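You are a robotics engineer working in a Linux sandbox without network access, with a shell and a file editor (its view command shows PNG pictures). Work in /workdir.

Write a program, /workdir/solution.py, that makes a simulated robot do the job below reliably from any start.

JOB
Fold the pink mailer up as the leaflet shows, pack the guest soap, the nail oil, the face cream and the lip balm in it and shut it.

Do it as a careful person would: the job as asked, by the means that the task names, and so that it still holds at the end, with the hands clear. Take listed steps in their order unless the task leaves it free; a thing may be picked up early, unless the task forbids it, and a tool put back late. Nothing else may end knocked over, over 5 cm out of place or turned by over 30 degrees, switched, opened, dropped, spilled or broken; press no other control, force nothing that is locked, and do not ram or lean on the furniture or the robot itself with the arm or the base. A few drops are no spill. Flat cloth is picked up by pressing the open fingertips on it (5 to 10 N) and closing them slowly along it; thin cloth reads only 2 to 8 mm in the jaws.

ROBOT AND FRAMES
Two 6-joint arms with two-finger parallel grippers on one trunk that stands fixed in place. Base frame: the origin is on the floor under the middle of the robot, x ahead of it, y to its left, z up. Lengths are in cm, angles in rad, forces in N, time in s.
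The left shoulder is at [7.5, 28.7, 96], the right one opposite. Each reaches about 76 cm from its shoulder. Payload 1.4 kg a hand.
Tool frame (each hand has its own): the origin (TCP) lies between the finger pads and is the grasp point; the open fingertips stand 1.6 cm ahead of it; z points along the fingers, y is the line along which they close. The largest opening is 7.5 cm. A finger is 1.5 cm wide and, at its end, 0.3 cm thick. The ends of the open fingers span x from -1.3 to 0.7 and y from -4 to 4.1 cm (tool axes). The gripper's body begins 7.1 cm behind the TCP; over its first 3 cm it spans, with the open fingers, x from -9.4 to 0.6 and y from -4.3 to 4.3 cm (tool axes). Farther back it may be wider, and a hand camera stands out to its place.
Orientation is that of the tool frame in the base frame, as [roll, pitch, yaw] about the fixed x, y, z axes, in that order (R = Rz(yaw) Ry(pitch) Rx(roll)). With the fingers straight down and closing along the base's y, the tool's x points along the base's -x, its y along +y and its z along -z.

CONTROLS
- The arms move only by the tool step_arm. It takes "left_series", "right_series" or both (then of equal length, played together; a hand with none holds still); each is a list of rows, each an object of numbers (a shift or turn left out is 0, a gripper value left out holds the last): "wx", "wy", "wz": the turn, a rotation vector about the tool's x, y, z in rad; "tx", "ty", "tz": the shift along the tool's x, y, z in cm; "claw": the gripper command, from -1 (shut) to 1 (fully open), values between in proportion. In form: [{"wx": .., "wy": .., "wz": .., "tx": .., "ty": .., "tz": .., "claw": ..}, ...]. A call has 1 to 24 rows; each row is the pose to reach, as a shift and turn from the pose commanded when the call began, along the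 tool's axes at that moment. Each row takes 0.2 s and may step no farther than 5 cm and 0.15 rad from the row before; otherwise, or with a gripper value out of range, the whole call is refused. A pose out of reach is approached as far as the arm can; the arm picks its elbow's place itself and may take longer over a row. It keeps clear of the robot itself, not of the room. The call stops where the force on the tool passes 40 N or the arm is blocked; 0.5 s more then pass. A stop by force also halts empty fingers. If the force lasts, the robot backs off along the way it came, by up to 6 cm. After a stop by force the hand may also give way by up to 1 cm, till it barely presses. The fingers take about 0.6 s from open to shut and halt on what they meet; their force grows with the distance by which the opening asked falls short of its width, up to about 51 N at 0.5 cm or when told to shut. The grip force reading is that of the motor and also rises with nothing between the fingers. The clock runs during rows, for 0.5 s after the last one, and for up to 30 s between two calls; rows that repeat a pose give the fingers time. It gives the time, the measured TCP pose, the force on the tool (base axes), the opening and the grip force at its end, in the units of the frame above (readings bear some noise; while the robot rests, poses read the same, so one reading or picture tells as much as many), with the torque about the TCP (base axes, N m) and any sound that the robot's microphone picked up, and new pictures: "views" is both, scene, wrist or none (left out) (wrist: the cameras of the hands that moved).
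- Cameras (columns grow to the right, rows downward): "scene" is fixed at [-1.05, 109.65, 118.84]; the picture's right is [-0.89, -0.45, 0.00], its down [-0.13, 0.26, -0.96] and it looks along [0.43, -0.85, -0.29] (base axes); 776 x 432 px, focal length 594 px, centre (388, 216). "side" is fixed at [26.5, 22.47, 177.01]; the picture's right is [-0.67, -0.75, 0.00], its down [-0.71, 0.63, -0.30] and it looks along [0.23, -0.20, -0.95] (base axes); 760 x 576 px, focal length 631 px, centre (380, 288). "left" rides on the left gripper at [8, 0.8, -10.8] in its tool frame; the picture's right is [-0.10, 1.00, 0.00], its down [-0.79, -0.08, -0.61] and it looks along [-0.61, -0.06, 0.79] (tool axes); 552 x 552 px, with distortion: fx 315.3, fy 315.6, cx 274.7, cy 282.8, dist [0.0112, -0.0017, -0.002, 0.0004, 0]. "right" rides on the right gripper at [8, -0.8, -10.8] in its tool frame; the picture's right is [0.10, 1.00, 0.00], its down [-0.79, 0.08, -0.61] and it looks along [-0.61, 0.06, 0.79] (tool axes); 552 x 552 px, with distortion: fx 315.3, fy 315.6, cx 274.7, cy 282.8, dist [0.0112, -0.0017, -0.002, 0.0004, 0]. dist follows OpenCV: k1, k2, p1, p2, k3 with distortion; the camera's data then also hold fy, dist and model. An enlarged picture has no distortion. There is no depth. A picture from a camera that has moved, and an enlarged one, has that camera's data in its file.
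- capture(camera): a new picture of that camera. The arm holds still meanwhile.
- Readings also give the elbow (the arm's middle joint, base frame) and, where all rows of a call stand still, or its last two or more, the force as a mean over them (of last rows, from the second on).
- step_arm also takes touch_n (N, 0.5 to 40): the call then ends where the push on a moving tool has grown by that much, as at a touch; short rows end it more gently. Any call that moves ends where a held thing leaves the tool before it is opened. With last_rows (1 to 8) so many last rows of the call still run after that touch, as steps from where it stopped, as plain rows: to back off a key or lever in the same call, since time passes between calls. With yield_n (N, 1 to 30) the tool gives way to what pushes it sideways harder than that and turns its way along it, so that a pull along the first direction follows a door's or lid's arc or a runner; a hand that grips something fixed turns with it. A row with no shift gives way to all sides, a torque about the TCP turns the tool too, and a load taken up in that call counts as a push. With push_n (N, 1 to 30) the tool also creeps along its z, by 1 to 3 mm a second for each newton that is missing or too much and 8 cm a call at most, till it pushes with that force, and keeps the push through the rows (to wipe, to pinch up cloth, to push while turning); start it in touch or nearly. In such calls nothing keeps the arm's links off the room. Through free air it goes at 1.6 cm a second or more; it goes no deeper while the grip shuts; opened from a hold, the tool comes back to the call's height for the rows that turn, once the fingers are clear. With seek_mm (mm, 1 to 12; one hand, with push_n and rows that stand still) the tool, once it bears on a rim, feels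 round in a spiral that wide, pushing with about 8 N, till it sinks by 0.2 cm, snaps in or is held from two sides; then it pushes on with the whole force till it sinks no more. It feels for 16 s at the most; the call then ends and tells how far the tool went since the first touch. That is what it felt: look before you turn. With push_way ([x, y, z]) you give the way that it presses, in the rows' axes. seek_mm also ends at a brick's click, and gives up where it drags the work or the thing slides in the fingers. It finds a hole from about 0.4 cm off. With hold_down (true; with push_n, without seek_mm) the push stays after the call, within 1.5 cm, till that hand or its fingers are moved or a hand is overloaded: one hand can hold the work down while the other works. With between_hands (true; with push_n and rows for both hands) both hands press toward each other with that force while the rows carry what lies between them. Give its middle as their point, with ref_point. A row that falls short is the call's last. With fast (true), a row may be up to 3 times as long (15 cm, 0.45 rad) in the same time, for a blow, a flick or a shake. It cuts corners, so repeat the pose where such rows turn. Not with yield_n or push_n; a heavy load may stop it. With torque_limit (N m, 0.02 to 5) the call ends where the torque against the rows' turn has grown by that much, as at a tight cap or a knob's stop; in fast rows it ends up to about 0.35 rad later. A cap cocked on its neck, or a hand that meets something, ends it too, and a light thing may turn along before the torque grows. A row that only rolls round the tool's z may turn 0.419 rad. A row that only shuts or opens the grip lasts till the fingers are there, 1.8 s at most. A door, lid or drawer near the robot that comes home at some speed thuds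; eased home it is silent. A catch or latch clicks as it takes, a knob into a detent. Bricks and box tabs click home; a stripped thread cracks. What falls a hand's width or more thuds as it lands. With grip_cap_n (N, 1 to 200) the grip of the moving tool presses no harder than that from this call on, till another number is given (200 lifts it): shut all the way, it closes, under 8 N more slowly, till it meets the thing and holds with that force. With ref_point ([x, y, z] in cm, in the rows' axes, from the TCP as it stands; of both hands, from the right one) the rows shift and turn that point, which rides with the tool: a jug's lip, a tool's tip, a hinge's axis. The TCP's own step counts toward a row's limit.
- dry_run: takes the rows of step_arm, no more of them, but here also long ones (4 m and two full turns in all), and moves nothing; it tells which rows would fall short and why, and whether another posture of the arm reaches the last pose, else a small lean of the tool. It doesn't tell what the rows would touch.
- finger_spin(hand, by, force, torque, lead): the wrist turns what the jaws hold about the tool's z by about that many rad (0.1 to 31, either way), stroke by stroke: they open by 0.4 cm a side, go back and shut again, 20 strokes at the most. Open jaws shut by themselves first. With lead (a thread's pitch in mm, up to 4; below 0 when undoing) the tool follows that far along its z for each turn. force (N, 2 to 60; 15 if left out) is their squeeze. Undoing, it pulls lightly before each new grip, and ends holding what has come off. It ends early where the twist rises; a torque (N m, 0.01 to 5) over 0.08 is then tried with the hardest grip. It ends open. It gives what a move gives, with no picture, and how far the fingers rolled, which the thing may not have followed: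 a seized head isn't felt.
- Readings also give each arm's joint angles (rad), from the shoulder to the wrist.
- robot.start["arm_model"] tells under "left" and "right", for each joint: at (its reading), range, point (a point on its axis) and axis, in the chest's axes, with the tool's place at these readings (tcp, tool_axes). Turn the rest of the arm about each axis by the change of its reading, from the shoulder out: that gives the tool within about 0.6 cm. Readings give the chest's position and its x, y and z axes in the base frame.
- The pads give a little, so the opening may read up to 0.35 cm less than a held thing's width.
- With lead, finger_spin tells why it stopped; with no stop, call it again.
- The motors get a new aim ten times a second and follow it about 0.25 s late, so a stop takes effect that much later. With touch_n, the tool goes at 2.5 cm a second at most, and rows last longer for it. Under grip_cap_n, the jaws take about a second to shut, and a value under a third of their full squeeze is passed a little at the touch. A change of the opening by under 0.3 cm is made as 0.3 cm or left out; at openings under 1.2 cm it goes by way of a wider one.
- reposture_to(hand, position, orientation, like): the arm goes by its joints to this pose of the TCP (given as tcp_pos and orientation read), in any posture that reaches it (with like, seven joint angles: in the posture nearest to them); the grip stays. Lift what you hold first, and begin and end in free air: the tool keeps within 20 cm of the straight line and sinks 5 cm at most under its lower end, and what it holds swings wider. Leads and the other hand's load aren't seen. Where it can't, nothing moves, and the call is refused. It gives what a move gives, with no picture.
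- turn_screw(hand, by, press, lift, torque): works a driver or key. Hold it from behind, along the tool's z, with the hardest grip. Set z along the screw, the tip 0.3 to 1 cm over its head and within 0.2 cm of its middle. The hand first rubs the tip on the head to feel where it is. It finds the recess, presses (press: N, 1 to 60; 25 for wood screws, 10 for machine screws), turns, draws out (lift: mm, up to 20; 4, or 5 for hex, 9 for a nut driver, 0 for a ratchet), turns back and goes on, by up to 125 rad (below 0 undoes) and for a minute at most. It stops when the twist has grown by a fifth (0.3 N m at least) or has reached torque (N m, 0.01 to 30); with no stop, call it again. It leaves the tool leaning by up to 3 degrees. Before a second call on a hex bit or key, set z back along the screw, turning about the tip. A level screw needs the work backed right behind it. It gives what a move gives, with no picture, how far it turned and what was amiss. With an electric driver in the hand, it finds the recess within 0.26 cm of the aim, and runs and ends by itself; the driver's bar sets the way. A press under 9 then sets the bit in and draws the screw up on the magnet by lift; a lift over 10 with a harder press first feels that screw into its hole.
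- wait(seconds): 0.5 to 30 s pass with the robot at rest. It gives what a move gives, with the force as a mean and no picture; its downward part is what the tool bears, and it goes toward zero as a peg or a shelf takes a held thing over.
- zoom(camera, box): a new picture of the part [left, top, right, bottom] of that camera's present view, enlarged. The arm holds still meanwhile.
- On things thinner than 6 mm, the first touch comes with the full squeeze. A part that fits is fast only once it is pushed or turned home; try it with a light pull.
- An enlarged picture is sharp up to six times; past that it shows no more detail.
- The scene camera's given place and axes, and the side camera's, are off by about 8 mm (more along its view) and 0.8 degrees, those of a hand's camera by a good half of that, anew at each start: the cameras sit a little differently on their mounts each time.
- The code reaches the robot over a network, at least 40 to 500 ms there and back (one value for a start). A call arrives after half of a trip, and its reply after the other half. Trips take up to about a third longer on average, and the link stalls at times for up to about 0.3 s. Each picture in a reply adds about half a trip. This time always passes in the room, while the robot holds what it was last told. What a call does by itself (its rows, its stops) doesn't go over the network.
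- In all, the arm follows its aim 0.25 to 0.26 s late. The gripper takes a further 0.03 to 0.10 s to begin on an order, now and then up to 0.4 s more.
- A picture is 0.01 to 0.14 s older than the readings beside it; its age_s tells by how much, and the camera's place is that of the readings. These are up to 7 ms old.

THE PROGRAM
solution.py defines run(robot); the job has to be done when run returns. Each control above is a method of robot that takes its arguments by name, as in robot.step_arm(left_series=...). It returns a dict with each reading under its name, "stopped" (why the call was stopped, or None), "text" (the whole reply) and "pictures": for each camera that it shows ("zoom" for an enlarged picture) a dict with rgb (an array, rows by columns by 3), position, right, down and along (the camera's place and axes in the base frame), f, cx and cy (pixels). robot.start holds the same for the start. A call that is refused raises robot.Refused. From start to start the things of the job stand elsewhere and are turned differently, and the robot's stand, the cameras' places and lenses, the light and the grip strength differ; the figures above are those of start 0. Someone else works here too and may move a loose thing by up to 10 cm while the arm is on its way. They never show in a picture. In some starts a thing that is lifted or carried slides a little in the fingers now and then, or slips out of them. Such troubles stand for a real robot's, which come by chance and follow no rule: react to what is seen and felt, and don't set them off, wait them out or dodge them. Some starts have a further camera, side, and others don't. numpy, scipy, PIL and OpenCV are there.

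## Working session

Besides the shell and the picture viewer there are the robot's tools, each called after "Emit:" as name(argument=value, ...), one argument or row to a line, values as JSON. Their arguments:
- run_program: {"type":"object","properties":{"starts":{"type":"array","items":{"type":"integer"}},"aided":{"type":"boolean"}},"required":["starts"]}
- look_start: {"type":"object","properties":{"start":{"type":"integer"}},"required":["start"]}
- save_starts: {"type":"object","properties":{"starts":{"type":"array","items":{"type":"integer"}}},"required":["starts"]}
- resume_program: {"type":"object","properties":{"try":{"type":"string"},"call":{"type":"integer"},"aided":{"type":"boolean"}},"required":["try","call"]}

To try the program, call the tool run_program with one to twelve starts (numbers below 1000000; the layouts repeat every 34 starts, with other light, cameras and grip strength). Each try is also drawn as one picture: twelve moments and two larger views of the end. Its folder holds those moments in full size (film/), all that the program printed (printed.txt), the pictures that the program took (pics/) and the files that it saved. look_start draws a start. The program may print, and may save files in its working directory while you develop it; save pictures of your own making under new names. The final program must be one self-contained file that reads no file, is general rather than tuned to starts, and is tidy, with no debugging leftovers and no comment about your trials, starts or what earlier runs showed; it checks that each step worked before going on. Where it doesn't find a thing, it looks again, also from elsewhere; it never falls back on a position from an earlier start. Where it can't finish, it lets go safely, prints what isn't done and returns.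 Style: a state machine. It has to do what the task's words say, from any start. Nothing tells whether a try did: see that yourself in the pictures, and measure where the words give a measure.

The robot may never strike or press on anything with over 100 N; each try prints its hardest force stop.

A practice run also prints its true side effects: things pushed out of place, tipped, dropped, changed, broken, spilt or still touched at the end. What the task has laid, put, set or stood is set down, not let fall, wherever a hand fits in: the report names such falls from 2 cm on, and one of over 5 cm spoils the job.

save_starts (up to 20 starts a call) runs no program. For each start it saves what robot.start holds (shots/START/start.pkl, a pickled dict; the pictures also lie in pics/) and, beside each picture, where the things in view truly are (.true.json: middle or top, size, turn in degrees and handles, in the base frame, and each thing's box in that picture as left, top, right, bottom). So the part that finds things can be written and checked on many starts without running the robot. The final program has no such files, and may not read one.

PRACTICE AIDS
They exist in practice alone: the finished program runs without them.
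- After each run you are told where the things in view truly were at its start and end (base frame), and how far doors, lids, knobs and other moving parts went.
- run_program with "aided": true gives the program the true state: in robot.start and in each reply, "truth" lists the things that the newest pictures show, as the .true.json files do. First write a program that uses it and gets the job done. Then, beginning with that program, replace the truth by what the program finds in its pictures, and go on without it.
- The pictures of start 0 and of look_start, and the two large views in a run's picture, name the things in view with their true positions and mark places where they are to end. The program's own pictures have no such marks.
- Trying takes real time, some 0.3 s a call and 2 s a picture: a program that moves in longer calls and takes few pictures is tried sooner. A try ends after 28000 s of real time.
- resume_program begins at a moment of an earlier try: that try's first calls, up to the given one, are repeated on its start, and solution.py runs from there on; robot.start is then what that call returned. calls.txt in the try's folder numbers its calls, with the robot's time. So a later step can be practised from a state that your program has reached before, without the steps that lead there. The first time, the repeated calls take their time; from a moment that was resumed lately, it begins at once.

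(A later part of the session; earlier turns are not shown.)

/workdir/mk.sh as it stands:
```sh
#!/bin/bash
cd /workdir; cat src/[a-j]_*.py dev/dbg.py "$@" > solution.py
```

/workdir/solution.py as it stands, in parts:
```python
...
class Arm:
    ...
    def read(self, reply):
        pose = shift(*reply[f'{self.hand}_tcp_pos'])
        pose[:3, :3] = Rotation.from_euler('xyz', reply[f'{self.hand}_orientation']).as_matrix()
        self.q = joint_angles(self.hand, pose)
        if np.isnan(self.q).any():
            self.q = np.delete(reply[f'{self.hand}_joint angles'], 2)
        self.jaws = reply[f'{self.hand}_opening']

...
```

```bash
cd /workdir && cat src/j_job.py && cat src/c_wares.py && cat dev/x.py
```

```text
# ---------------------------------------------------------------- the job

PATIENCE = 25  # how often a state may be entered
SURVEYED = np.array([(45, 15, TABLE), (55, -15, TABLE), (66, 18, TABLE), (48, 52, TABLE), (30, 22, TABLE)])


class Survey:
    """Finds the flat blank, calibrates both arms on it and maps the table."""

    def __init__(self, rig):
        self.rig = rig
        self.calibration = Calibration({hand: arm.model for hand, arm in rig.arms.items()})
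        self.views = [rig.view('right')]

    def take_view(self, hand):
        self.views.append(self.rig.view(hand))
        return self.calibration.add(self.views[-1])

    def circle_blank(self, hand, wanted):
        """Views the blank from postures that differ as much as they can."""
        arm = self.rig.arms[hand]
        middle = apply(on_table(self.calibration.places[-1]), 5 * EX[None])[0]
        postures, used = self.rig.viewpoints(hand, middle, 27, wanted=200), [arm.aim]
        while self.calibration.count(hand) < wanted:
            if len(used) > 3 * wanted:
                raise Trouble(f'the {hand} camera does not show the blank well')
            used.append(postures[cdist(postures, used, w=[1, 1, 1, 1, 1, 0.36]).min(1).argmax()])
            self.rig.travel(hand, used[-1], WIDE, margin=3)
            self.take_view(hand)

    def carry_out(self):
        """Returns the mailer."""
        rig = self.rig
        rig.travel('right', PARKED['right'])
        self.take_view('left')
        for target in SURVEYED:
            with contextlib.suppress(Trouble):
                rig.face('left', target, 48)
                self.take_view('left')
        if not self.calibration.views:
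            raise Trouble('the flat mailer is not to be seen')
        self.circle_blank('left', self.calibration.count('left') + 7)
        rig.travel('left', PARKED['left'])
        self.circle_blank('right', 8)
        rig.face('right', np.array([45, -22, TABLE]), 48)
        self.take_view('right')
        for view in self.views:
            view.pose = rig.arms[view.hand].model.camera(view.q, view.way)
        mailer = Mailer(self.calibration.places[-1])
        rig.room.survey(self.views, mailer)
        return mailer


class Job:
    """The state machine. Each state returns the next one if its work is seen to be done, and else does a piece of it."""

    def __init__(self, robot):
        self.rig = Rig(robot)
        self.bench = self.packer = None
        self.folds, self.mends, self.pinches = (collections.Counter() for _ in range(3))
        self.latched, self.last_stroke = set(), {}

    @property
    def mailer(self):
        return self.bench.mailer

    def folded(self, name, angle, design, *details):
        """Tells whether a crease rests at an angle, and else folds it once more; each fold makes a little less do."""
        if self.mailer[name] >= angle - 3 * min(self.folds[name], 4):
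            return True
        self.bench.perform(design, *details)
        self.folds[name] += 1
        return False

    def on_base(self):
        """Tells whether the mailer lies on its base, and else puts it there."""
        return self.mailer.lying == 'base' or self.bench.perform(setting_down)

    def mend(self, loose):
        """Puts a panel right that would be in the way of rolling these sides, twice at the most; tells whether there was one."""
        for side in loose:
            outer, wing = f'{side} outer', f'{side} wing'
            for name, amiss, stroke in ((outer, self.mailer[outer] < 16, (tilting, side, 60)),
                                        (wing, self.mailer[wing] > (16 if side == loose[-1] else 9), (flattening_wing, side))):
                if amiss and self.mends[name] < 2:
                    self.mends[name] += 1
                    self.bench.perform(*stroke)
                    return True
        return False

    def work_side(self, design, side):
        stroke, self.last_stroke[side] = (design, self.mailer.rolled(side)), None
        self.bench.perform(design, side)
        self.last_stroke[side] = stroke

    def pressed(self, side):
        return self.last_stroke.get(side) == (pressing_ridge, self.mailer.rolled(side))

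    def seated(self, side):
        """Tells whether a rolled side has been pressed home, and else works on it; it is pinched anew if its tabs have not clicked."""
        if not self.pressed(side):
            return self.work_side(pressing_ridge, side)
        if side in self.latched or self.pinches[side] == 2:
            return True
        self.pinches[side] += 1
        return self.work_side(rolling_side, side)

    def survey(self):
        self.bench = Bench(self.rig, Survey(self.rig).carry_out())
        self.packer = Packer(self.bench)
        return self.break_creases

    def break_creases(self):
        if all(self.mailer[wall] > BROKEN for wall in WALLS):
            return self.raise_front
        if BROKEN < self.mailer['front'] < 55:
            return self.bench.perform(raising_front, 130, 5)
        return self.bench.perform(turning_page)

    def raise_front(self):
        return self.on_base() and self.folded('front', 78, raising_front, 143, 20) and self.raise_back

    def raise_back(self):
        return self.on_base() and self.folded('back', 74, raising_back, 143, 20) and self.fold_ears

    def fold_ears(self):
        return all(self.folded(name, 79, folding_ear, name, 143, 10) for name in NAMES if 'ear' in name) and self.bend_sides

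    def bend_sides(self):
        return all(self.folded(f'{side} outer', 20, tilting, side, 60) for side in SIDE) and self.roll_sides

    def roll_sides(self):
        """Both sides are rolled in one go; one that springs open is pressed and then rolled again."""
        mailer = self.mailer
        rolled = set(filter(mailer.rolled, SIDE))
        loose = sorted(set(SIDE) - rolled, key=lambda side: (mailer.curled(side), mailer[f'{side} wing'], side))
        self.latched = rolled if self.rig.clicks >= 2 * len(rolled) else self.latched & rolled
        for side in loose:
            self.pinches[side] = 0
        if not all(map(self.seated, sorted(rolled, key=lambda side: (side in self.latched, side)))) or self.mend(loose):
            return None
        if len(loose) == 2:
            self.last_stroke.clear()
            return self.bench.perform(rolling_sides, loose[1])
        if loose:
            sprung = mailer.curled(loose[0]) and not self.pressed(loose[0])
            return self.work_side(pressing_ridge if sprung else rolling_side, loose[0])
        self.bench.fixed = LATCHED
        self.bench.mailer = self.bench.seen = mailer.changed(LATCHED)
        return self.pack_goods

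    def pack_goods(self):
        left = [good for good in self.packer.goods if not good.packed]
        return self.packer.pack(left[0]) if left else self.fold_tuck

    def fold_tuck(self):
        return self.folded('tuck', 46, folding_tuck, 100, 8) and self.fold_wings

    def fold_wings(self):
        return all(self.folded(f'{side} wing', 89, folding_wing, side, 155, 8) for side in SIDE) and self.shut_lid

    def shut_lid(self):
        if self.mailer['lid'] < 72:
            return self.bench.perform(shutting)
        return self.folded('lid', 85, pressing_lid) and self.clear_hands

    def clear_hands(self):
        for hand in SIDE:
            self.bench.park(hand)
        return self.finished

    def finished(self):
        print('The mailer is folded, packed and shut.')

    def give_up(self, state, trouble):
        if self.bench is not None:
            with contextlib.suppress(Trouble):
                self.bench.back_off()
                self.clear_hands()
        undone = ['the mailer is not folded up'] * (self.bench is None or not self.bench.fixed)
        undone += [f'the {good.name} is not packed' for good in (self.packer.goods if self.packer else list_goods()) if not good.packed]
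        undone += ['the hands are not parked' if state == self.clear_hands else 'the mailer is not shut']
        print(f'Stopped at {state.__name__} ({trouble}): {"; ".join(undone)}.')

    def run(self):
        state, visits, trouble = self.survey, 0, None
        while state != self.finished:
            if visits == PATIENCE:
                return self.give_up(state, trouble or 'it does not come right')
            try:
                if trouble and self.bench is not None:
                    self.bench.back_off()
                    self.bench.look()
                following, trouble = state(), None
            except (Trouble, self.rig.robot.Refused, ValueError, IndexError) as error:
                following, trouble = None, error
            state, visits = (following, 0) if following else (state, visits + 1)
        return self.finished()


def run(robot):
    Job(robot).run()


# ---------------------------------------------------------------- the goods

BOARD = 0.6
GLARE = 190  # the brightness from which on a glossy top loses its tint


@dataclasses.dataclass(eq=False)
class Good:
    """A thing to pack, and the tints of its top. The pose is that of its foot; once packed, in the mailer's frame."""
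    name: str
    size: tuple
    red: tuple
    blue: tuple
    pose: np.ndarray = None
    packed: bool = False

    @property
    def round(self):
        return self.size[0] == self.size[1]

    def rim(self, margin=0.0):
        """Points around the top, so far outside it."""
        angles = np.arange(7.5, 360, 15) * DEG
        ring = np.c_[np.cos(angles), np.sin(angles)]
        ring = ring if self.round else ring / np.abs(ring).max(1, keepdims=True)
        return np.c_[ring * (np.array(self.size[:2]) / 2 + margin), np.full(len(ring), self.size[2])]

    def beside(self, points):
        """How far points are from the good when seen from above."""
        level = np.abs(apply(inv(self.pose), points)[..., :2])
        return np.linalg.norm(level, axis=-1) - self.size[0] / 2 if self.round else (level - np.array(self.size[:2]) / 2).max(-1)

    def distance(self, points):
        return np.maximum(self.beside(points), points[..., 2] - self.pose[2, 3] - self.size[2])

    def tinted(self, colours):
        red, blue = (np.log((colours[..., k] + 2) / (colours[..., 1] + 2)) for k in (0, 2))
        return (red > self.red[0]) & (red < self.red[1]) & (blue > self.blue[0]) & (blue < self.blue[1])

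    def match(self, view, poses):
        """For each pose, how well the view shows the good's tint and the edge of its top or foot there, from 0 to 1."""
        def colours(margin, level):
            return sample(view.smooth, view.project(apply(poses, self.rim(margin) * [1, 1, level]))[0])

        def edges(level):
            inner, outer = colours(-0.22, level), colours(0.22, level)
            step = np.minimum(np.abs(np.log((inner + 5) / (outer + 5))).max(-1) / 0.25, 1)
            return (0.2 + 0.8 * step * (outer.max(-1) > 70)) * (self.tinted(inner) | (inner.min(-1) > GLARE))

        near = apply(inv(poses), view.pose[None, :3, 3])[:, 0, :2] @ self.rim()[:, :2].T > 0
        tint = self.tinted(colours(-0.5, 1)).mean(-1) + (near * self.tinted(colours(0, 0.5))).mean(-1)
        return np.minimum(tint / 0.6, 1) * np.maximum(edges(1), 0.8 * near * edges(0)).mean(-1)

    def find(self, view, near, radius, foot, random):
        """The pose within a radius at which the view shows the good best, and its match; `foot` gives the ground's height."""
        pixels = np.argwhere((self.tinted(view.smooth) & ~view.hidden)[::3, ::3])[:, ::-1] * 3
        points = view.on_level(pixels, TABLE + BOARD + self.size[2])
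        points = np.r_[points[np.linalg.norm((points - near)[:, :2], axis=1) < radius], [near]]
        places = np.resize(points[:, :2], (np.clip(len(points), 4000, 30000), 2))
        places = np.c_[places, random.uniform(0, np.pi, len(places))]
        for spread in (0.5, 0.3, 0.15, 0):
            matches = self.match(view, shift(z=foot(places)) @ on_table(places))
            best = places[np.argsort(-matches)[:1 if spread > 0.2 else 20]].mean(0)
            places = best + random.normal(0, [spread, spread, spread / 3], (600, 3))
        return shift(z=foot(places)[0]) @ on_table(best), matches.max()


def list_goods():
    return [Good('guest soap', (5.4, 3.4, 2.0), (-0.7, -0.11), (-0.5, 0.02)),
            Good('nail oil', (5.6, 2.4, 2.4), (-0.7, 0.03), (0.15, 0.8)),
            Good('face cream', (3.6, 3.6, 2.6), (-0.09, 0.12), (-0.16, 0.13)),
            Good('lip balm', (3.4, 3.4, 1.7), (0.0, 0.55), (-4.0, -0.58))]

import traceback, time, base64, zlib, io
WATCH=0; STOP=None
def fixed_truth(rig,at,size=60):
    r=rig.robot; return sum((zoom(r,c,at,size).get('truth') or [] for c in ['scene']),[])
def tip_force(a):
    M=np.array([yielding(a.hand,a.q,e) for e in np.eye(3)]).T; w=1/np.array([.3,.6,.5,.4,.4,.4])
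    return np.linalg.lstsq(np.r_[M*w[:,None],.0005*np.eye(3)],np.r_[(a.aim-a.q)*w,0,0,0],rcond=None)[0]
_OWN=('Job','Rig','Arm','ArmModel','WhiteBalance','Room','Bench','Packer','Good','Mailer')
def _flat(o,memo):
    if type(o).__name__ in _OWN:
        if id(o) in memo: return ('@ref',id(o))
        memo[id(o)]=1; return ('@obj',id(o),type(o).__name__,{k:_flat(v.astype(np.float16) if k in('depth','heights') else v,memo) for k,v in o.__dict__.items() if k not in('robot','reply','near','random','attempts','last_stroke')})
    if type(o) is dict: return {k:_flat(v,memo) for k,v in o.items()}
    if type(o) is list: return [_flat(v,memo) for v in o]
    return o
def _unflat(o,memo):
    if type(o) is tuple and len(o) and isinstance(o[0],str) and o[0]=='@ref': return memo[o[1]]
    if type(o) is tuple and len(o) and isinstance(o[0],str) and o[0]=='@obj':
        c=globals()[o[2]]; x=memo[o[1]]=c.__new__(c); x.__dict__.update(_unflat(o[3],memo)); return x
    if type(o) is dict: return {k:_unflat(v,memo) for k,v in o.items()}
    if type(o) is list: return [_unflat(v,memo) for v in o]
    return o
def checkpoint(job):
    r=job.rig.robot
    if not Spy.twin: open(f'ck{r.n:03d}.txt','w').write(base64.b85encode(zlib.compress(pickle.dumps(dict(job=_flat(job,{}),n=r.n,state=DEV['state'],off=DEV['off'])))).decode())
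def restore(robot,txts):
    ds=[pickle.loads(zlib.decompress(base64.b85decode(t))) for t in txts[:1 if Spy.twin else 99]]; js=[_unflat(d['job'],{}) for d in ds]
    d,job=min(zip(ds,js),key=lambda e:sum(np.abs(a.q-np.delete(robot.start[h+'_joint angles'],2)).sum() for h,a in e[1].rig.arms.items()))
    rig=job.rig; rig.robot=Spy(robot); rig.robot.n=d['n']; rig.random=np.random.default_rng(1); rig.reply=robot.start; rig.room.depth=rig.room.depth.astype(float); rig.room.set_heights(rig.room.heights.astype(float))
    for a in rig.arms.values(): a.read(robot.start)
    job.bench.attempts=collections.defaultdict(list); [job.__dict__.setdefault(k,v) for k,v in dict(mends=collections.Counter(),pinches=collections.Counter(),latched=set(),last_stroke={}).items()]; rig.room.__dict__.setdefault('body_front',16.6)
    DEV.update(job=job,state=d['state'],off=d['off']); return job
DEV=dict(job=None,state='survey',off=np.eye(4),truths=[],p0=None)
def wrap_method(cls,name):
    def deco(f):
        old=getattr(cls,name); g=lambda s,*a,**k: f(old,s,*a,**k); g.__name__=name; setattr(cls,name,g)
    return deco
def own_place(T):
    p=true_place(T)
    if p is None: return None
    P=DEV['off']@on_table(p); return np.array([*P[:2,3],np.arctan2(P[1,0],P[0,0])])
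def dplace(a,b): return None if b is None else np.r_[a[:2]-b[:2],wrap(a[2]-b[2])]
@wrap_method(Rig,'view')
def _(old,s,*a):
    v=old(s,*a); DEV['truths'].append(s.robot.truth or []); DEV['views']=DEV.get('views',[])[-1:]+[v]; return v
@wrap_method(Bench,'look')
def _(old,b):
    exp,seen,loose=b.mailer,b.seen,list(b.loose); DEV['truths']=[]; t=time.process_time(); r=b.rig.robot
    try: old(b)
    finally:
        T=sum(DEV['truths'][-2:],[]); A=true_angles(T); m=b.mailer
        if not Spy.twin: pickle.dump(dict(exp=exp.__dict__,seen=seen.__dict__,found=m.__dict__,loose=loose,fixed=b.fixed,A=A,p=own_place(T)),open(f'look{r.n:03d}.pkl','wb'))
        log(f'  LOOK {r.n} {r.t:.0f}s n{len(DEV["truths"])} sh{shown_share(m,DEV["views"]):.2f} cpu{time.process_time()-t:.0f}',pp(m.place),m.lying[:4]*(m.lying!='base'),brief({k:m[k] for k in NAMES if k not in b.fixed}),'\n       err',pp(dplace(m.place,own_place(T))),brief({k:m[k]-A[k] for k in A}))
    checkpoint(DEV['job'])
@wrap_method(Bench,'confirm')
def _(old,b,hand):
    m=b.mailer
    try: old(b,hand)
    finally:
        v=DEV['views'][-1:]; f=relocated(m,v); log(f'     confirm {b.rig.robot.n} {hand[0]}',pp(dplace(f.place,m.place)),f'agree {agreement(m,v,4):.0f}>{agreement(f,v,4):.0f} sh{shown_share(f,v):.2f}','true',pp(dplace(m.place,own_place(DEV['truths'][-1]))))
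@wrap_method(Bench,'make')
def _(old,b,st,p): log(plan_text(st,p),'call',b.rig.robot.n); old(b,st,p)
@wrap_method(Bench,'perform')
def _(old,b,design,*a): log('--',design.__name__,*a); old(b,design,*a)
for _n in ('carry','drag'):
    @wrap_method(Bench,_n)
    def _(old,b,goals):
        log('   ',old.__name__,'to',pp(goals[0]),'call',b.rig.robot.n); r=old(b,goals); log('       ->',r and pp(b.mailer.place)); return r
@wrap_method(Bench,'follow')
def _(old,b,hand,poses,openings,forces=np.zeros((1,3))):
    old(b,hand,poses,openings,forces); r=b.rig.robot; a=b.rig.arms[hand]; tip=tip_of(poses[-1]); R=b.mailer.pose[:3,:3]; extra=''
    if WATCH and DEV['state'] in WATCH: T=zoom(r,'scene',(tip+b.mailer.pose[:3,3]+[0,0,4])/2 if DEV['state']!='pack_goods' else tip,44).get('truth'); extra=pp(own_place(T))+' '+brief({k:v for k,v in true_angles(T).items() if k not in b.fixed})
    log('      .',r.n,hand[0],'err',np.round((tip_of(a.pose)-tip)@R,1),'F',np.round(tip_force(a)@R,1),'jaw',round(a.jaws,2),extra)
def good_text(g,T):
    t=[t for t in T if t['name']==g.name]
    if g.pose is None: return f'{g.name} ?'
    s=f'{g.name} {np.round(g.pose[:3,3],1)} yaw {np.arctan2(g.pose[1,0],g.pose[0,0])/DEG:.0f}'
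    return s+(f" | true {np.round((DEV['off']@[*t[-1]['centre'],1])[:3],1)} yaw {t[-1]['yaw']} tilt {t[-1]['tilt']}" if t else '')
@wrap_method(Good,'find')
def _(old,g,*a):
    p,m=old(g,*a); DEV.setdefault('finds',[]).append(f'{g.name.split()[1]} {m:.2f}'); return p,m
@wrap_method(Packer,'locate')
def _(old,p,g):
    DEV['truths']=[]; DEV['finds']=[]
    try: old(p,g)
    finally: log('  LOCATE',p.rig.robot.n,good_text(g,sum(DEV['truths'],[])),DEV['finds'][:30])
@wrap_method(Packer,'take')
def _(old,p,g,hand,grip,w):
    DEV['truths']=[]; DEV['finds']=[]
    try: old(p,g,hand,grip,w)
    finally: log('  TAKE',p.rig.robot.n,hand,pose_text(g.pose@grip),good_text(g,sum(DEV['truths'],[])),DEV['finds'],'jaws',p.rig.arms[hand].jaws,'F',p.rig.reply[hand+'_finger_force'])
@wrap_method(Packer,'relay')
def _(old,p,g,grips): log('  RELAY'); old(p,g,grips)
@wrap_method(Packer,'pack')
def _(old,p,g):
    log('-- pack',g.name); old(p,g); checkpoint(DEV['job'])
    if g.packed: log('  PACKED',p.rig.robot.n,good_text(g,[]))
@wrap_method(Survey,'carry_out')
def _(old,s):
    m=old(s); p=[true_place(T) for T in DEV['truths']]; p=[x for x in p if x is not None]
    if p: DEV['off']=m.pose@inv(on_table(p[-1]))
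    log('SURVEY',s.rig.robot.n,'true',p and pp(p[0]),p and pp(p[-1]),'est',pp(m.place),'misfit',round(s.calibration.misfit),'views',len(s.calibration.views),'/',len(s.views),'spots',s.calibration.spots[-1],'edge',round(-s.rig.room.depth[0,70],1),'board',s.rig.room.board); return m
class Stop(Exception): pass
for _n in 'survey break_creases raise_front raise_back fold_ears bend_sides roll_sides pack_goods fold_tuck fold_wings shut_lid clear_hands'.split():
    @wrap_method(Job,_n)
    def _(old,job):
        if old.__name__=='survey' and job.bench is not None: return getattr(job,DEV['state'])
        if old.__name__==STOP: raise Stop
        DEV['state']=old.__name__
        try: r=old(job)
        except (Trouble,job.rig.robot.Refused) as t: log('TROUBLE',job.rig.robot.n,t); raise
        except (ValueError,IndexError): log('TROUBLE',job.rig.robot.n,'EXC'); log(traceback.format_exc()); raise
        if old.__name__=='survey': DEV['state']='break_creases'; checkpoint(job)
        return r
def before(job): pass
def main(robot):
    job=DEV['job']=restore(robot,CK) if 'CK' in globals() else Job(Spy(robot)); before(job)
    try: job.run()
    except Stop: print('stopped at',STOP)
    log('END',job.rig.robot.n,job.rig.robot.t,'clicks',job.rig.clicks,'cpu',round(time.process_time()),{h:np.round(np.median(a.lags,0)/DEG,2) for h,a in job.rig.arms.items()})
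def run(robot):
    try: main(robot)
    except Exception: log(traceback.format_exc()); print(traceback.format_exc()[-300:])
```

```bash
cd /workdir && ./mk.sh dev/x.py && python -c "import ast;ast.parse(open('solution.py').read())" && du -sh /workdir && df -h /workdir | tail -1 && ls
```

```text
4.3G	/workdir
/dev/vda        252G  5.8G   76G   8% /
__pycache__
dev
lb.sh
lg.sh
mk.sh
pics
rs.sh
runs
shots
solution.py
src
start0
tw.sh
```

Emit:
run_program(
  starts=[34,35,36,37,38,49,85],
  aided=true,
)

```text
start 34: the program ran to its end; ended at 1710 s after 581 calls; force stops 0; side effects: none; picture: runs/071_start34/film.png
truly, at the start (base frame, cm): pink mailer middle [38.8, 15.2, 74.1], turned -89.0 degrees; guest soap middle [48.0, -21.3, 75.6], turned 52.0 degrees; pink mailer inside top [39.2, 15.3, 74.3], turned -89.0 degrees; nail oil middle [61.1, -20.9, 75.8], turned 52.0 degrees; face cream middle [53.5, -14.5, 75.9], turned 52.0 degrees; lip balm middle [55.7, -27.7, 75.4], turned 52.0 degrees; pink mailer front wall middle [30.3, 15.1, 74.1], turned to 0.0 degrees (shut 90.0, open 0.0); pink mailer right front ear middle [30.6, 3.6, 74.1], turned to -0.0 degrees (shut 90.0, open 0.0); pink mailer right outer wall middle [39.0, 3.0, 74.1], turned to -0.0 degrees (shut 90.0, open 0.0); pink mailer right wall top middle [39.1, -0.2, 74.1], turned to 0.0 degrees (shut 90.0, open 0.0); pink mailer left front ear middle [30.2, 26.6, 74.1], turned to -0.0 degrees (shut 90.0, open 0.0); pink mailer right inner wall middle [39.2, -3.4, 74.1], turned to 0.0 degrees (shut 90.0, open 0.0); pink mailer left outer wall middle [38.6, 27.5, 74.1], turned to -0.0 degrees (shut 90.0, open 0.0); pink mailer back wall middle [47.4, 15.4,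 74.1], turned to -0.0 degrees (shut 90.0, open 0.0); pink mailer right back ear middle [47.4, 3.9, 74.1], turned to 0.0 degrees (shut 90.0, open 0.0); pink mailer left wall top middle [38.5, 30.7, 74.1], turned to 0.0 degrees (shut 90.0, open 0.0)
truly, at the end (base frame, cm): pink mailer middle [31.8, -0.7, 74.1], turned -73.0 degrees; guest soap middle [34.7, 0.1, 75.3], turned 105.0 degrees; nail oil middle [31.4, -0.9, 75.5], turned 108.0 degrees; face cream middle [34.3, -5.2, 75.6], turned -161.0 degrees; lip balm middle [31.3, 5.2, 75.1], turned -123.0 degrees; pink mailer right wall top middle [34.4, -9.3, 79.9], turned to 93.7 degrees (shut 90.0, open 0.0); pink mailer right lid wing middle [34.0, -8.6, 78.2], turned to 89.2 degrees (shut 90.0, open 0.0); pink mailer right outer wall middle [34.5, -9.6, 77.1], turned to 89.5 degrees (shut 90.0, open 0.0); pink mailer right inner wall middle [34.3, -8.9, 77.1], turned to 85.6 degrees (shut 90.0, open 0.0); pink mailer right back ear middle [37.4, -8.4, 76.9], turned to 89.5 degrees (shut 90.0, open 0.0); pink mailer lid middle [31.9, -0.6, 80.3], turned to 85.3 degrees (shut 90.0, open 0.0); gift goods board middle [54.6, -21.1, 74.3], turned 52.0 degrees; pink mailer tuck flap middle [26.6, -2.2, 78.1], turned to 93.8 degrees (shut 90.0, open 0.0); pink mailer front wall middle [26.3, -2.3, 77.0], turned to 89.1 degrees (shut 90.0, open 0.0)
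truly, parts that move: pink mailer front wall turns from 90 (shut) to 0 (open) degrees: 0 at the start, -1.9 to 135.2 on the way, 89.1 at the end; pink mailer right front ear turns from 90 (shut) to 0 (open) degrees: -0 at the start, -1.2 to 144.4 on the way, 89.5 at the end; pink mailer right outer wall turns from 90 (shut) to 0 (open) degrees: -0 at the start, -0 to 90.4 on the way, 89.5 at the end; pink mailer right wall top turns from 90 (shut) to 0 (open) degrees: 0 at the start, -0.2 to 98.5 on the way, 93.7 at the end; pink mailer left front ear turns from 90 (shut) to 0 (open) degrees: -0 at the start, -1.2 to 146.3 on the way, 89.5 at the end; pink mailer right inner wall turns from 90 (shut) to 0 (open) degrees: 0 at the start, -0.1 to 110.5 on the way, 85.6 at the end; pink mailer left outer wall turns from 90 (shut) to 0 (open) degrees: -0 at the start, -0 to 90.5 on the way, 89.5 at the end; pink mailer back wall turns from 90 (shut) to 0 (open) degrees: -0 at the start, -0 to 91.3 on the way, 90.9 at the end
The mailer is folded, packed and shut.

start 35: the program ran to its end; ended at 1901 s after 609 calls; force stops 0; side effects: none; picture: runs/071_start35/film.png
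truly, at the start (base frame, cm): pink mailer middle [41.2, 19.0, 74.1], turned -89.0 degrees; guest soap middle [44.1, -17.6, 75.6], turned -112.0 degrees; pink mailer inside top [41.6, 19.0, 74.3], turned -89.0 degrees; nail oil middle [31.7, -21.7, 75.8], turned -112.0 degrees; face cream middle [40.9, -25.7, 75.9], turned -112.0 degrees; lip balm middle [34.9, -13.6, 75.4], turned -112.0 degrees; pink mailer right front ear middle [32.9, 7.4, 74.1], turned to -0.0 degrees (shut 90.0, open 0.0); pink mailer front wall middle [32.7, 18.9, 74.1], turned to 0.0 degrees (shut 90.0, open 0.0); pink mailer right outer wall middle [41.4, 6.7, 74.1], turned to -0.0 degrees (shut 90.0, open 0.0); pink mailer right wall top middle [41.4, 3.5, 74.1], turned to 0.0 degrees (shut 90.0, open 0.0); pink mailer right inner wall middle [41.4, 0.3, 74.1], turned to 0.0 degrees (shut 90.0, open 0.0); pink mailer left front ear middle [32.6, 30.4, 74.1], turned to -0.0 degrees (shut 90.0, open 0.0); pink mailer right back ear middle [49.8, 7.6, 74.1], turned to 0.0 degrees (shut 90.0, open 0.0); pink mailer back wall middle [49.8, 19.1, 74.1], turned to -0.0 degrees (shut 90.0, open 0.0); pink mailer left outer wall middle [41.0, 31.2, 74.1], turned to -0.0 degrees (shut 90.0, open 0.0); pink mailer left wall top middle [41.0, 34.5, 74.1], turned to 0.0 degrees (shut 90.0, open 0.0)
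truly, at the end (base frame, cm): pink mailer middle [33.5, 5.5, 74.1], turned -66.0 degrees; guest soap middle [32.4, 4.9, 75.3], turned -69.0 degrees; nail oil middle [35.9, 6.6, 75.5], turned -64.0 degrees; face cream middle [31.0, 10.7, 75.6], turned -49.0 degrees; lip balm middle [36.0, 1.0, 75.1], turned -160.0 degrees; gift goods board middle [37.9, -19.7, 74.3], turned -112.0 degrees; pink mailer right wall top middle [37.1, -2.8, 79.9], turned to 93.1 degrees (shut 90.0, open 0.0); pink mailer left wall top middle [29.8, 13.7, 79.9], turned to 92.9 degrees (shut 90.0, open 0.0); pink mailer right outer wall middle [37.3, -3.1, 77.1], turned to 89.5 degrees (shut 90.0, open 0.0); pink mailer left back ear middle [32.6, 15.0, 76.9], turned to 89.5 degrees (shut 90.0, open 0.0); pink mailer left outer wall middle [29.7, 14.0, 77.1], turned to 89.5 degrees (shut 90.0, open 0.0); pink mailer right lid wing middle [36.8, -2.0, 77.6], turned to 88.9 degrees (shut 90.0, open 0.0); pink mailer right inner wall middle [37.0, -2.4, 77.1], turned to 86.2 degrees (shut 90.0, open 0.0); pink mailer left lid wing middle [30.2, 13.0, 77.6], turned to 88.9 degrees (shut 90.0, open 0.0)
truly, parts that move: pink mailer right front ear turns from 90 (shut) to 0 (open) degrees: -0 at the start, -1.9 to 147 on the way, 89.5 at the end; pink mailer front wall turns from 90 (shut) to 0 (open) degrees: 0 at the start, 0 to 135.4 on the way, 89.1 at the end; pink mailer right outer wall turns from 90 (shut) to 0 (open) degrees: -0 at the start, -0 to 90.5 on the way, 89.5 at the end; pink mailer right wall top turns from 90 (shut) to 0 (open) degrees: 0 at the start, 0 to 94.1 on the way, 93.1 at the end; pink mailer right inner wall turns from 90 (shut) to 0 (open) degrees: 0 at the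 start, 0 to 121 on the way, 86.2 at the end; pink mailer left front ear turns from 90 (shut) to 0 (open) degrees: -0 at the start, -1.9 to 144 on the way, 89.5 at the end; pink mailer right back ear turns from 90 (shut) to 0 (open) degrees: 0 at the start, -0.9 to 141.5 on the way, 89.5 at the end; pink mailer back wall turns from 90 (shut) to 0 (open) degrees: -0 at the start, -0 to 91.3 on the way, 91.3 at the end
The mailer is folded, packed and shut.

start 36: the program ran to its end; ended at 2299 s after 858 calls; force stops 0; side effects: none; picture: runs/071_start36/film.png
truly, at the start (base frame, cm): pink mailer middle [42.3, 26.3, 74.1], turned -96.0 degrees; guest soap middle [40.2, -17.2, 75.6], turned 58.0 degrees; pink mailer inside top [42.7, 26.3, 74.3], turned -96.0 degrees; nail oil middle [53.1, -15.4, 75.8], turned 58.0 degrees; face cream middle [44.7, -9.9, 75.9], turned 58.0 degrees; lip balm middle [48.5, -22.8, 75.4], turned 58.0 degrees; pink mailer right front ear middle [32.8, 15.8, 74.1], turned to -0.0 degrees (shut 90.0, open 0.0); pink mailer right wall top middle [40.7, 10.9, 74.1], turned to 0.0 degrees (shut 90.0, open 0.0); pink mailer right outer wall middle [41.1, 14.1, 74.1], turned to -0.0 degrees (shut 90.0, open 0.0); pink mailer right inner wall middle [40.4, 7.7, 74.1], turned to 0.0 degrees (shut 90.0, open 0.0); pink mailer front wall middle [33.9, 27.2, 74.1], turned to 0.0 degrees (shut 90.0, open 0.0); pink mailer right back ear middle [49.5, 14.0, 74.1], turned to 0.0 degrees (shut 90.0, open 0.0); pink mailer back wall middle [50.9, 25.4, 74.1], turned to -0.0 degrees (shut 90.0, open 0.0); pink mailer left front ear middle [35.2, 38.6, 74.1], turned to -0.0 degrees (shut 90.0, open 0.0); pink mailer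 right lid wing middle [58.2, 14.2, 74.1], turned to 0.0 degrees (shut 90.0, open 0.0); pink mailer left outer wall middle [43.6, 38.5, 74.1], turned to -0.0 degrees (shut 90.0, open 0.0)
truly, at the end (base frame, cm): pink mailer middle [40.2, 9.5, 74.1], turned -36.0 degrees; guest soap middle [41.5, 11.4, 75.3], turned 142.0 degrees; nail oil middle [39.4, 8.3, 75.5], turned 141.0 degrees; face cream middle [45.0, 7.2, 75.6], turned 81.0 degrees; lip balm middle [36.4, 13.6, 75.1], turned 138.0 degrees; gift goods board middle [46.6, -16.3, 74.3], turned 58.0 degrees; pink mailer left wall top middle [32.9, 14.9, 79.9], turned to 94.5 degrees (shut 90.0, open 0.0); pink mailer left back ear middle [34.8, 17.3, 76.9], turned to 89.5 degrees (shut 90.0, open 0.0); pink mailer left outer wall middle [32.7, 15.0, 77.1], turned to 89.5 degrees (shut 90.0, open 0.0); pink mailer left lid wing middle [33.6, 14.4, 77.6], turned to 88.9 degrees (shut 90.0, open 0.0); pink mailer left inner wall middle [33.2, 14.6, 77.0], turned to 84.8 degrees (shut 90.0, open 0.0)
truly, parts that move: pink mailer right front ear turns from 90 (shut) to 0 (open) degrees: -0 at the start, -0.1 to 145.5 on the way, 89.5 at the end; pink mailer right wall top turns from 90 (shut) to 0 (open) degrees: 0 at the start, -0.3 to 98.1 on the way, 93.9 at the end; pink mailer right outer wall turns from 90 (shut) to 0 (open) degrees: -0 at the start, -0 to 90.5 on the way, 89.5 at the end; pink mailer right inner wall turns from 90 (shut) to 0 (open) degrees: 0 at the start, -0.2 to 120.8 on the way, 85.4 at the end; pink mailer front wall turns from 90 (shut) to 0 (open) degrees: 0 at the start, 0 to 133.4 on the way, 89.1 at the end; pink mailer right back ear turns from 90 (shut) to 0 (open)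 degrees: 0 at the start, -1.4 to 144 on the way, 89.5 at the end; pink mailer back wall turns from 90 (shut) to 0 (open) degrees: -0 at the start, -0 to 91.3 on the way, 91.3 at the end; pink mailer left front ear turns from 90 (shut) to 0 (open) degrees: -0 at the start, -0 to 140.7 on the way, 89.5 at the end
The mailer is folded, packed and shut.

start 37: the program ran to its end; ended at 1688 s after 547 calls; force stops 0; side effects: none; picture: runs/071_start37/film.png
truly, at the start (base frame, cm): pink mailer middle [46.2, 23.2, 74.1], turned -82.0 degrees; guest soap middle [63.4, -19.7, 75.6], turned 161.0 degrees; pink mailer inside top [46.5, 23.2, 74.3], turned -82.0 degrees; nail oil middle [58.7, -7.5, 75.8], turned 161.0 degrees; face cream middle [55.2, -16.9, 75.9], turned 161.0 degrees; lip balm middle [67.0, -10.4, 75.4], turned 161.0 degrees; pink mailer right front ear middle [39.4, 10.7, 74.1], turned to -0.0 degrees (shut 90.0, open 0.0); pink mailer front wall middle [37.7, 22.0, 74.1], turned to 0.0 degrees (shut 90.0, open 0.0); pink mailer right outer wall middle [47.8, 11.0, 74.1], turned to -0.0 degrees (shut 90.0, open 0.0); pink mailer right wall top middle [48.3, 7.8, 74.1], turned to 0.0 degrees (shut 90.0, open 0.0); pink mailer right inner wall middle [48.7, 4.7, 74.1], turned to 0.0 degrees (shut 90.0, open 0.0); pink mailer left front ear middle [36.3, 33.4, 74.1], turned to -0.0 degrees (shut 90.0, open 0.0); pink mailer right back ear middle [56.0, 12.9, 74.1], turned to 0.0 degrees (shut 90.0, open 0.0); pink mailer back wall middle [54.6, 24.3, 74.1], turned to -0.0 degrees (shut 90.0, open 0.0); pink mailer left outer wall middle [44.5, 35.3, 74.1], turned to -0.0 degrees (shut 90.0, open 0.0); pink mailer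 left wall top middle [44.1, 38.5, 74.1], turned to 0.0 degrees (shut 90.0, open 0.0)
truly, at the end (base frame, cm): pink mailer middle [37.5, 0.1, 74.1], turned -61.0 degrees; guest soap middle [39.5, 0.8, 75.3], turned 121.0 degrees; pink mailer inside top [37.8, 0.3, 74.3], turned -61.0 degrees; nail oil middle [36.7, -0.6, 75.5], turned 121.0 degrees; face cream middle [41.1, -4.1, 75.6], turned -79.0 degrees; lip balm middle [36.1, 5.3, 75.1], turned -134.0 degrees; pink mailer right wall top middle [41.9, -7.8, 79.9], turned to 93.8 degrees (shut 90.0, open 0.0); pink mailer right front ear middle [39.1, -9.3, 76.9], turned to 89.5 degrees (shut 90.0, open 0.0); pink mailer right outer wall middle [42.0, -8.1, 77.1], turned to 89.5 degrees (shut 90.0, open 0.0); pink mailer right lid wing middle [41.5, -7.1, 77.6], turned to 88.9 degrees (shut 90.0, open 0.0); pink mailer right inner wall middle [41.7, -7.4, 77.1], turned to 85.5 degrees (shut 90.0, open 0.0); pink mailer front wall middle [32.5, -2.6, 77.0], turned to 89.4 degrees (shut 90.0, open 0.0); pink mailer right back ear middle [44.6, -6.2, 76.9], turned to 89.5 degrees (shut 90.0, open 0.0); pink mailer tuck flap middle [32.8, -2.5, 76.9], turned to 88.1 degrees (shut 90.0, open 0.0); pink mailer lid middle [37.5, 0.1, 79.7], turned to 91.4 degrees (shut 90.0, open 0.0)
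truly, parts that move: pink mailer right front ear turns from 90 (shut) to 0 (open) degrees: -0 at the start, -0 to 145.3 on the way, 89.5 at the end; pink mailer front wall turns from 90 (shut) to 0 (open) degrees: 0 at the start, -1.5 to 127.7 on the way, 89.4 at the end; pink mailer right outer wall turns from 90 (shut) to 0 (open) degrees: -0 at the start, -0.1 to 90.4 on the way, 89.5 at the end; pink mailer right wall top turns from 90 (shut) to 0 (open) degrees: 0 at the start, -0.1 to 99.4 on the way, 93.8 at the end; pink mailer right inner wall turns from 90 (shut) to 0 (open) degrees: 0 at the start, 0 to 109.8 on the way, 85.5 at the end; pink mailer left front ear turns from 90 (shut) to 0 (open) degrees: -0 at the start, -0 to 148 on the way, 89.5 at the end; pink mailer right back ear turns from 90 (shut) to 0 (open) degrees: 0 at the start, -4.2 to 141.8 on the way, 89.5 at the end; pink mailer back wall turns from 90 (shut) to 0 (open) degrees: -0 at the start, -0 to 91.3 on the way, 91 at the end
The mailer is folded, packed and shut.

start 38: the program ran to its end; ended at 1621 s after 591 calls; force stops 0; side effects: none; picture: runs/071_start38/film.png
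truly, at the start (base frame, cm): pink mailer middle [42.2, 14.6, 74.1], turned -95.0 degrees; guest soap middle [43.9, -30.7, 75.6], turned 105.0 degrees; pink mailer inside top [42.6, 14.6, 74.3], turned -95.0 degrees; nail oil middle [51.5, -20.0, 75.8], turned 105.0 degrees; face cream middle [41.7, -22.2, 75.9], turned 105.0 degrees; lip balm middle [53.7, -28.4, 75.4], turned 105.0 degrees; pink mailer right front ear middle [32.9, 3.8, 74.1], turned to -0.0 degrees (shut 90.0, open 0.0); gift goods board middle [47.7, -25.3, 74.3], turned 105.0 degrees; pink mailer front wall middle [33.7, 15.3, 74.1], turned to 0.0 degrees (shut 90.0, open 0.0); pink mailer right outer wall middle [41.3, 2.4, 74.1], turned to -0.0 degrees (shut 90.0, open 0.0); pink mailer right wall top middle [41.0, -0.9, 74.1], turned to 0.0 degrees (shut 90.0, open 0.0); pink mailer right inner wall middle [40.7, -4.0, 74.1], turned to 0.0 degrees (shut 90.0, open 0.0); pink mailer left front ear middle [34.8, 26.7, 74.1], turned to -0.0 degrees (shut 90.0, open 0.0); pink mailer right back ear middle [49.7, 2.5, 74.1], turned to 0.0 degrees (shut 90.0, open 0.0); pink mailer back wall middle [50.8, 13.9, 74.1], turned to -0.0 degrees (shut 90.0, open 0.0); pink mailer left outer wall middle [43.2, 26.8, 74.1], turned to -0.0 degrees (shut 90.0, open 0.0)
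truly, at the end (base frame, cm): pink mailer middle [37.6, 1.7, 74.1], turned -38.0 degrees; guest soap middle [39.3, 3.2, 75.3], turned 142.0 degrees; nail oil middle [36.6, 0.5, 75.5], turned 143.0 degrees; face cream middle [42.4, -0.8, 75.6], turned -92.0 degrees; lip balm middle [33.4, 5.3, 75.1], turned -100.0 degrees; gift goods board middle [47.7, -25.3, 74.3], turned 105.0 degrees; pink mailer right front ear middle [42.6, -6.4, 76.9], turned to 89.5 degrees (shut 90.0, open 0.0); pink mailer right wall top middle [44.6, -4.0, 79.9], turned to 92.7 degrees (shut 90.0, open 0.0); pink mailer front wall middle [34.0, -2.8, 77.0], turned to 89.4 degrees (shut 90.0, open 0.0); pink mailer tuck flap middle [34.2, -2.5, 76.9], turned to 88.0 degrees (shut 90.0, open 0.0)
truly, parts that move: pink mailer right front ear turns from 90 (shut) to 0 (open) degrees: -0 at the start, -0.9 to 147 on the way, 89.5 at the end; pink mailer front wall turns from 90 (shut) to 0 (open) degrees: 0 at the start, -2.2 to 134.9 on the way, 89.4 at the end; pink mailer right outer wall turns from 90 (shut) to 0 (open) degrees: -0 at the start, -0.1 to 90.5 on the way, 89.5 at the end; pink mailer right wall top turns from 90 (shut) to 0 (open) degrees: 0 at the start, -0.1 to 99.5 on the way, 92.7 at the end; pink mailer right inner wall turns from 90 (shut) to 0 (open) degrees: 0 at the start, -0.2 to 110.2 on the way, 86.6 at the end; pink mailer left front ear turns from 90 (shut) to 0 (open) degrees: -0 at the start, -0.8 to 152.1 on the way, 89.5 at the end; pink mailer right back ear turns from 90 (shut) to 0 (open) degrees: 0 at the start, -3 to 140.6 on the way, 89.5 at the end; pink mailer back wall turns from 90 (shut) to 0 (open) degrees: -0 at the start, -0 to 91.3 on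 the way, 90.9 at the end
The mailer is folded, packed and shut.

start 49: the program ran to its end; ended at 1695 s after 568 calls; force stops 0; side effects: none; picture: runs/071_start49/film.png
truly, at the start (base frame, cm): pink mailer middle [35.4, 8.7, 74.1], turned -89.0 degrees; guest soap middle [44.9, -35.0, 75.6], turned 157.0 degrees; pink mailer inside top [35.8, 8.7, 74.3], turned -89.0 degrees; nail oil middle [41.0, -22.5, 75.8], turned 157.0 degrees; face cream middle [36.9, -31.6, 75.9], turned 157.0 degrees; lip balm middle [49.1, -25.8, 75.4], turned 157.0 degrees; pink mailer front wall middle [26.9, 8.5, 74.1], turned to 0.0 degrees (shut 90.0, open 0.0); pink mailer right front ear middle [27.3, -3.0, 74.1], turned to -0.0 degrees (shut 90.0, open 0.0); pink mailer right outer wall middle [35.8, -3.5, 74.1], turned to -0.0 degrees (shut 90.0, open 0.0); pink mailer right wall top middle [35.8, -6.8, 74.1], turned to 0.0 degrees (shut 90.0, open 0.0); pink mailer left front ear middle [26.7, 20.0, 74.1], turned to -0.0 degrees (shut 90.0, open 0.0); pink mailer right inner wall middle [35.9, -9.9, 74.1], turned to 0.0 degrees (shut 90.0, open 0.0); pink mailer back wall middle [44.0, 8.9, 74.1], turned to -0.0 degrees (shut 90.0, open 0.0); pink mailer left outer wall middle [35.1, 21.0, 74.1], turned to -0.0 degrees (shut 90.0, open 0.0); pink mailer right back ear middle [44.2, -2.5, 74.1], turned to 0.0 degrees (shut 90.0, open 0.0); pink mailer left wall top middle [35.0, 24.2, 74.1], turned to 0.0 degrees (shut 90.0, open 0.0)
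truly, at the end (base frame, cm): pink mailer middle [34.4, 3.4, 74.1], turned -71.0 degrees; guest soap middle [36.2, 3.7, 75.3], turned 114.0 degrees; pink mailer inside top [34.8, 3.5, 74.3], turned -71.0 degrees; nail oil middle [33.2, 2.7, 75.5], turned 111.0 degrees; face cream middle [33.3, 8.5, 75.6], turned -73.0 degrees; lip balm middle [37.3, -0.9, 75.1], turned -108.0 degrees; gift goods board middle [43.0, -28.7, 74.3], turned 157.0 degrees; pink mailer right wall top middle [37.4, -5.1, 79.9], turned to 93.3 degrees (shut 90.0, open 0.0); pink mailer right outer wall middle [37.5, -5.5, 77.1], turned to 89.5 degrees (shut 90.0, open 0.0); pink mailer right lid wing middle [37.2, -4.4, 77.6], turned to 89.7 degrees (shut 90.0, open 0.0); pink mailer right inner wall middle [37.3, -4.8, 77.1], turned to 86.0 degrees (shut 90.0, open 0.0); pink mailer left wall top middle [31.4, 11.9, 79.9], turned to 94.3 degrees (shut 90.0, open 0.0); pink mailer right back ear middle [40.3, -4.1, 76.9], turned to 89.5 degrees (shut 90.0, open 0.0); pink mailer left outer wall middle [31.3, 12.2, 77.1], turned to 89.5 degrees (shut 90.0, open 0.0); pink mailer left back ear middle [34.4, 12.9, 76.9], turned to 89.5 degrees (shut 90.0, open 0.0)
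truly, parts that move: pink mailer front wall turns from 90 (shut) to 0 (open) degrees: 0 at the start, -1.5 to 134.5 on the way, 89.1 at the end; pink mailer right front ear turns from 90 (shut) to 0 (open) degrees: -0 at the start, -0.5 to 150.1 on the way, 89.5 at the end; pink mailer right outer wall turns from 90 (shut) to 0 (open) degrees: -0 at the start, -0.1 to 90.4 on the way, 89.5 at the end; pink mailer right wall top turns from 90 (shut) to 0 (open) degrees: 0 at the start, -0.1 to 99.5 on the way, 93.3 at the end; pink mailer left front ear turns from 90 (shut) to 0 (open) degrees: -0 at the start, -0.5 to 150.2 on the way, 89.5 at the end; pink mailer right inner wall turns from 90 (shut) to 0 (open) degrees: 0 at the start, 0 to 109 on the way, 86 at the end; pink mailer back wall turns from 90 (shut) to 0 (open) degrees: -0 at the start, -0 to 91.3 on the way, 91.3 at the end; pink mailer left outer wall turns from 90 (shut) to 0 (open) degrees: -0 at the start, -0 to 90.6 on the way, 89.5 at the end
The mailer is folded, packed and shut.

start 85: the program ran to its end; ended at 1855 s after 645 calls; force stops 0; side effects: none; picture: runs/071_start85/film.png
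truly, at the start (base frame, cm): pink mailer middle [36.2, 28.8, 74.1], turned -60.0 degrees; guest soap middle [44.3, -20.1, 75.6], turned 117.0 degrees; pink mailer inside top [36.6, 29.0, 74.3], turned -60.0 degrees; nail oil middle [49.3, -8.0, 75.8], turned 117.0 degrees; face cream middle [40.3, -12.4, 75.9], turned 117.0 degrees; lip balm middle [53.3, -15.8, 75.4], turned 117.0 degrees; pink mailer front wall middle [28.9, 24.6, 74.1], turned to 0.0 degrees (shut 90.0, open 0.0); pink mailer right front ear middle [34.7, 14.7, 74.1], turned to -0.0 degrees (shut 90.0, open 0.0); pink mailer right outer wall middle [42.4, 18.2, 74.1], turned to -0.0 degrees (shut 90.0, open 0.0); pink mailer right wall top middle [44.0, 15.4, 74.1], turned to 0.0 degrees (shut 90.0, open 0.0); pink mailer right inner wall middle [45.6, 12.7, 74.1], turned to 0.0 degrees (shut 90.0, open 0.0); pink mailer left front ear middle [23.2, 34.6, 74.1], turned to -0.0 degrees (shut 90.0, open 0.0); pink mailer back wall middle [43.7, 33.1, 74.1], turned to -0.0 degrees (shut 90.0, open 0.0); pink mailer right back ear middle [49.3, 23.1, 74.1], turned to 0.0 degrees (shut 90.0, open 0.0); pink mailer left outer wall middle [30.1, 39.4, 74.1], turned to -0.0 degrees (shut 90.0, open 0.0); pink mailer left wall top middle [28.5, 42.2, 74.1], turned to 0.0 degrees (shut 90.0, open 0.0)
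truly, at the end (base frame, cm): pink mailer middle [32.5, 6.4, 74.1], turned -63.0 degrees; guest soap middle [35.2, 8.0, 75.3], turned 125.0 degrees; pink mailer inside top [32.9, 6.6, 74.3], turned -63.0 degrees; nail oil middle [31.4, 5.8, 75.5], turned 119.0 degrees; face cream middle [35.3, 2.1, 75.6], turned -149.0 degrees; lip balm middle [29.7, 11.7, 75.1], turned 176.0 degrees; gift goods board middle [46.8, -14.1, 74.3], turned 117.0 degrees; pink mailer right wall top middle [36.6, -1.6, 79.9], turned to 93.4 degrees (shut 90.0, open 0.0); pink mailer left wall top middle [28.4, 14.5, 79.9], turned to 93.9 degrees (shut 90.0, open 0.0); pink mailer left back ear middle [31.1, 15.9, 76.9], turned to 89.5 degrees (shut 90.0, open 0.0); pink mailer right outer wall middle [36.8, -1.9, 77.1], turned to 89.5 degrees (shut 90.0, open 0.0); pink mailer left outer wall middle [28.2, 14.7, 77.1], turned to 89.5 degrees (shut 90.0, open 0.0); pink mailer right lid wing middle [36.3, -0.9, 77.6], turned to 88.9 degrees (shut 90.0, open 0.0); pink mailer right inner wall middle [36.5, -1.3, 77.1], turned to 85.8 degrees (shut 90.0, open 0.0)
truly, parts that move: pink mailer front wall turns from 90 (shut) to 0 (open) degrees: 0 at the start, -1.8 to 137.9 on the way, 89.2 at the end; pink mailer right front ear turns from 90 (shut) to 0 (open) degrees: -0 at the start, -4.5 to 141.7 on the way, 89.5 at the end; pink mailer right outer wall turns from 90 (shut) to 0 (open) degrees: -0 at the start, -0.1 to 90.4 on the way, 89.5 at the end; pink mailer right wall top turns from 90 (shut) to 0 (open) degrees: 0 at the start, -0.2 to 99.5 on the way, 93.4 at the end; pink mailer right inner wall turns from 90 (shut) to 0 (open) degrees: 0 at the start, 0 to 110.7 on the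 way, 85.8 at the end; pink mailer left front ear turns from 90 (shut) to 0 (open) degrees: -0 at the start, -4.5 to 144.1 on the way, 89.5 at the end; pink mailer back wall turns from 90 (shut) to 0 (open) degrees: -0 at the start, -0 to 91.3 on the way, 91.3 at the end; pink mailer right back ear turns from 90 (shut) to 0 (open) degrees: 0 at the start, -4.6 to 143.5 on the way, 89.5 at the end
The mailer is folded, packed and shut.
```

```bash
cd /workdir && for s in 34 35 36 37 38 49 85; do echo == $s; python dev/sum.py 071 $s | tail -5 | cut -c1-260; done
```

```text
== 34
wing l [l-0.82 @508] > 530  lw=88
wing r carry > 542  (33 -0 15) 
[r-0.76 @542] > 563  rw=89
shutting [l-0.43 @563] > 578  (32 -1 17) tuck=115 lid=87 ERR tuck+21
END 581 1709.7 clicks 4 cpu 240 {'left': array([0.
== 35
[r-0.82 @541] T:553 right lost card; > 559  rw=15 lid=6
wing r [r-1.06 @559] > 579  lid=0 rw=87
shutting carry > 590  (35 5 24) 
[l-0.32 @590] > 607  tuck=87 lw=33 lid=93 ERR lw-56
END 609 1900.6 clicks 4 cpu 234 {'left': array([0.
== 36
wing r [r-1.10 @800] > 821  rw=92
shutting carry > 832  (40 10 54) 
[l-0.20 @832] > 847  tuck=98 lw=108 rw=104 lid=80 ERR lid-12 tuck+9 lw+19
lid [l0.00 @847] > 856  lid=83 tuck=94 ERR lid-8 lw+18
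END 858 2299.0 clicks 4 cpu 349 {'left': array([0.
== 37
[r-0.63 @488] > 509  rw=89 ERR  (0.32 -0.05 0.0)
shutting carry > 520  (38 0 25) 
[l-0.41 @520] > 534  (37 0 29) tuck=94 rw=112 lid=80 ERR lid-11 rw+23 (0.31 -0.03 0.6)
lid [l0.00 @534] > 544  lid=90 tuck=84 ERR rw+23
END 547 1688.0 clicks 4 cpu 222 {'left': array([0.
== 38
wing r [r-0.99 @532] > 553  rw=86
shutting carry > 564  (37 2 49) 
[l-0.14 @564] > 579  tuck=98 lid=80 ERR lid-11 tuck+10
lid [l0.00 @579] > 589  lid=90 tuck=83
END 591 1620.6 clicks 4 cpu 205 {'left': array([0.
== 49
[r-0.72 @509] > 530  rw=90
shutting carry > 541  (34 3 19) 
[l-0.36 @541] > 556  tuck=94 rw=108 lid=82 ERR lid-9 tuck+6 rw+18
lid [l0.00 @556] > 566  tuck=90 rw=111 ERR lid-8 rw+22
END 568 1695.2 clicks 4 cpu 234 {'left': array([0.
== 85
wing r [r-0.69 @583] > 603  lid=0 rw=87
shutting carry > 614  (34 6 27) 
[l-0.36 @614] > 632  tuck=97 rw=112 lid=83 ERR lid-8 tuck+9
lid [l0.00 @632] > 642  lid=90 tuck=84 rw=44 ERR rw-45
END 645 1854.9 clicks 4 cpu 310 {'left': array([0.
```

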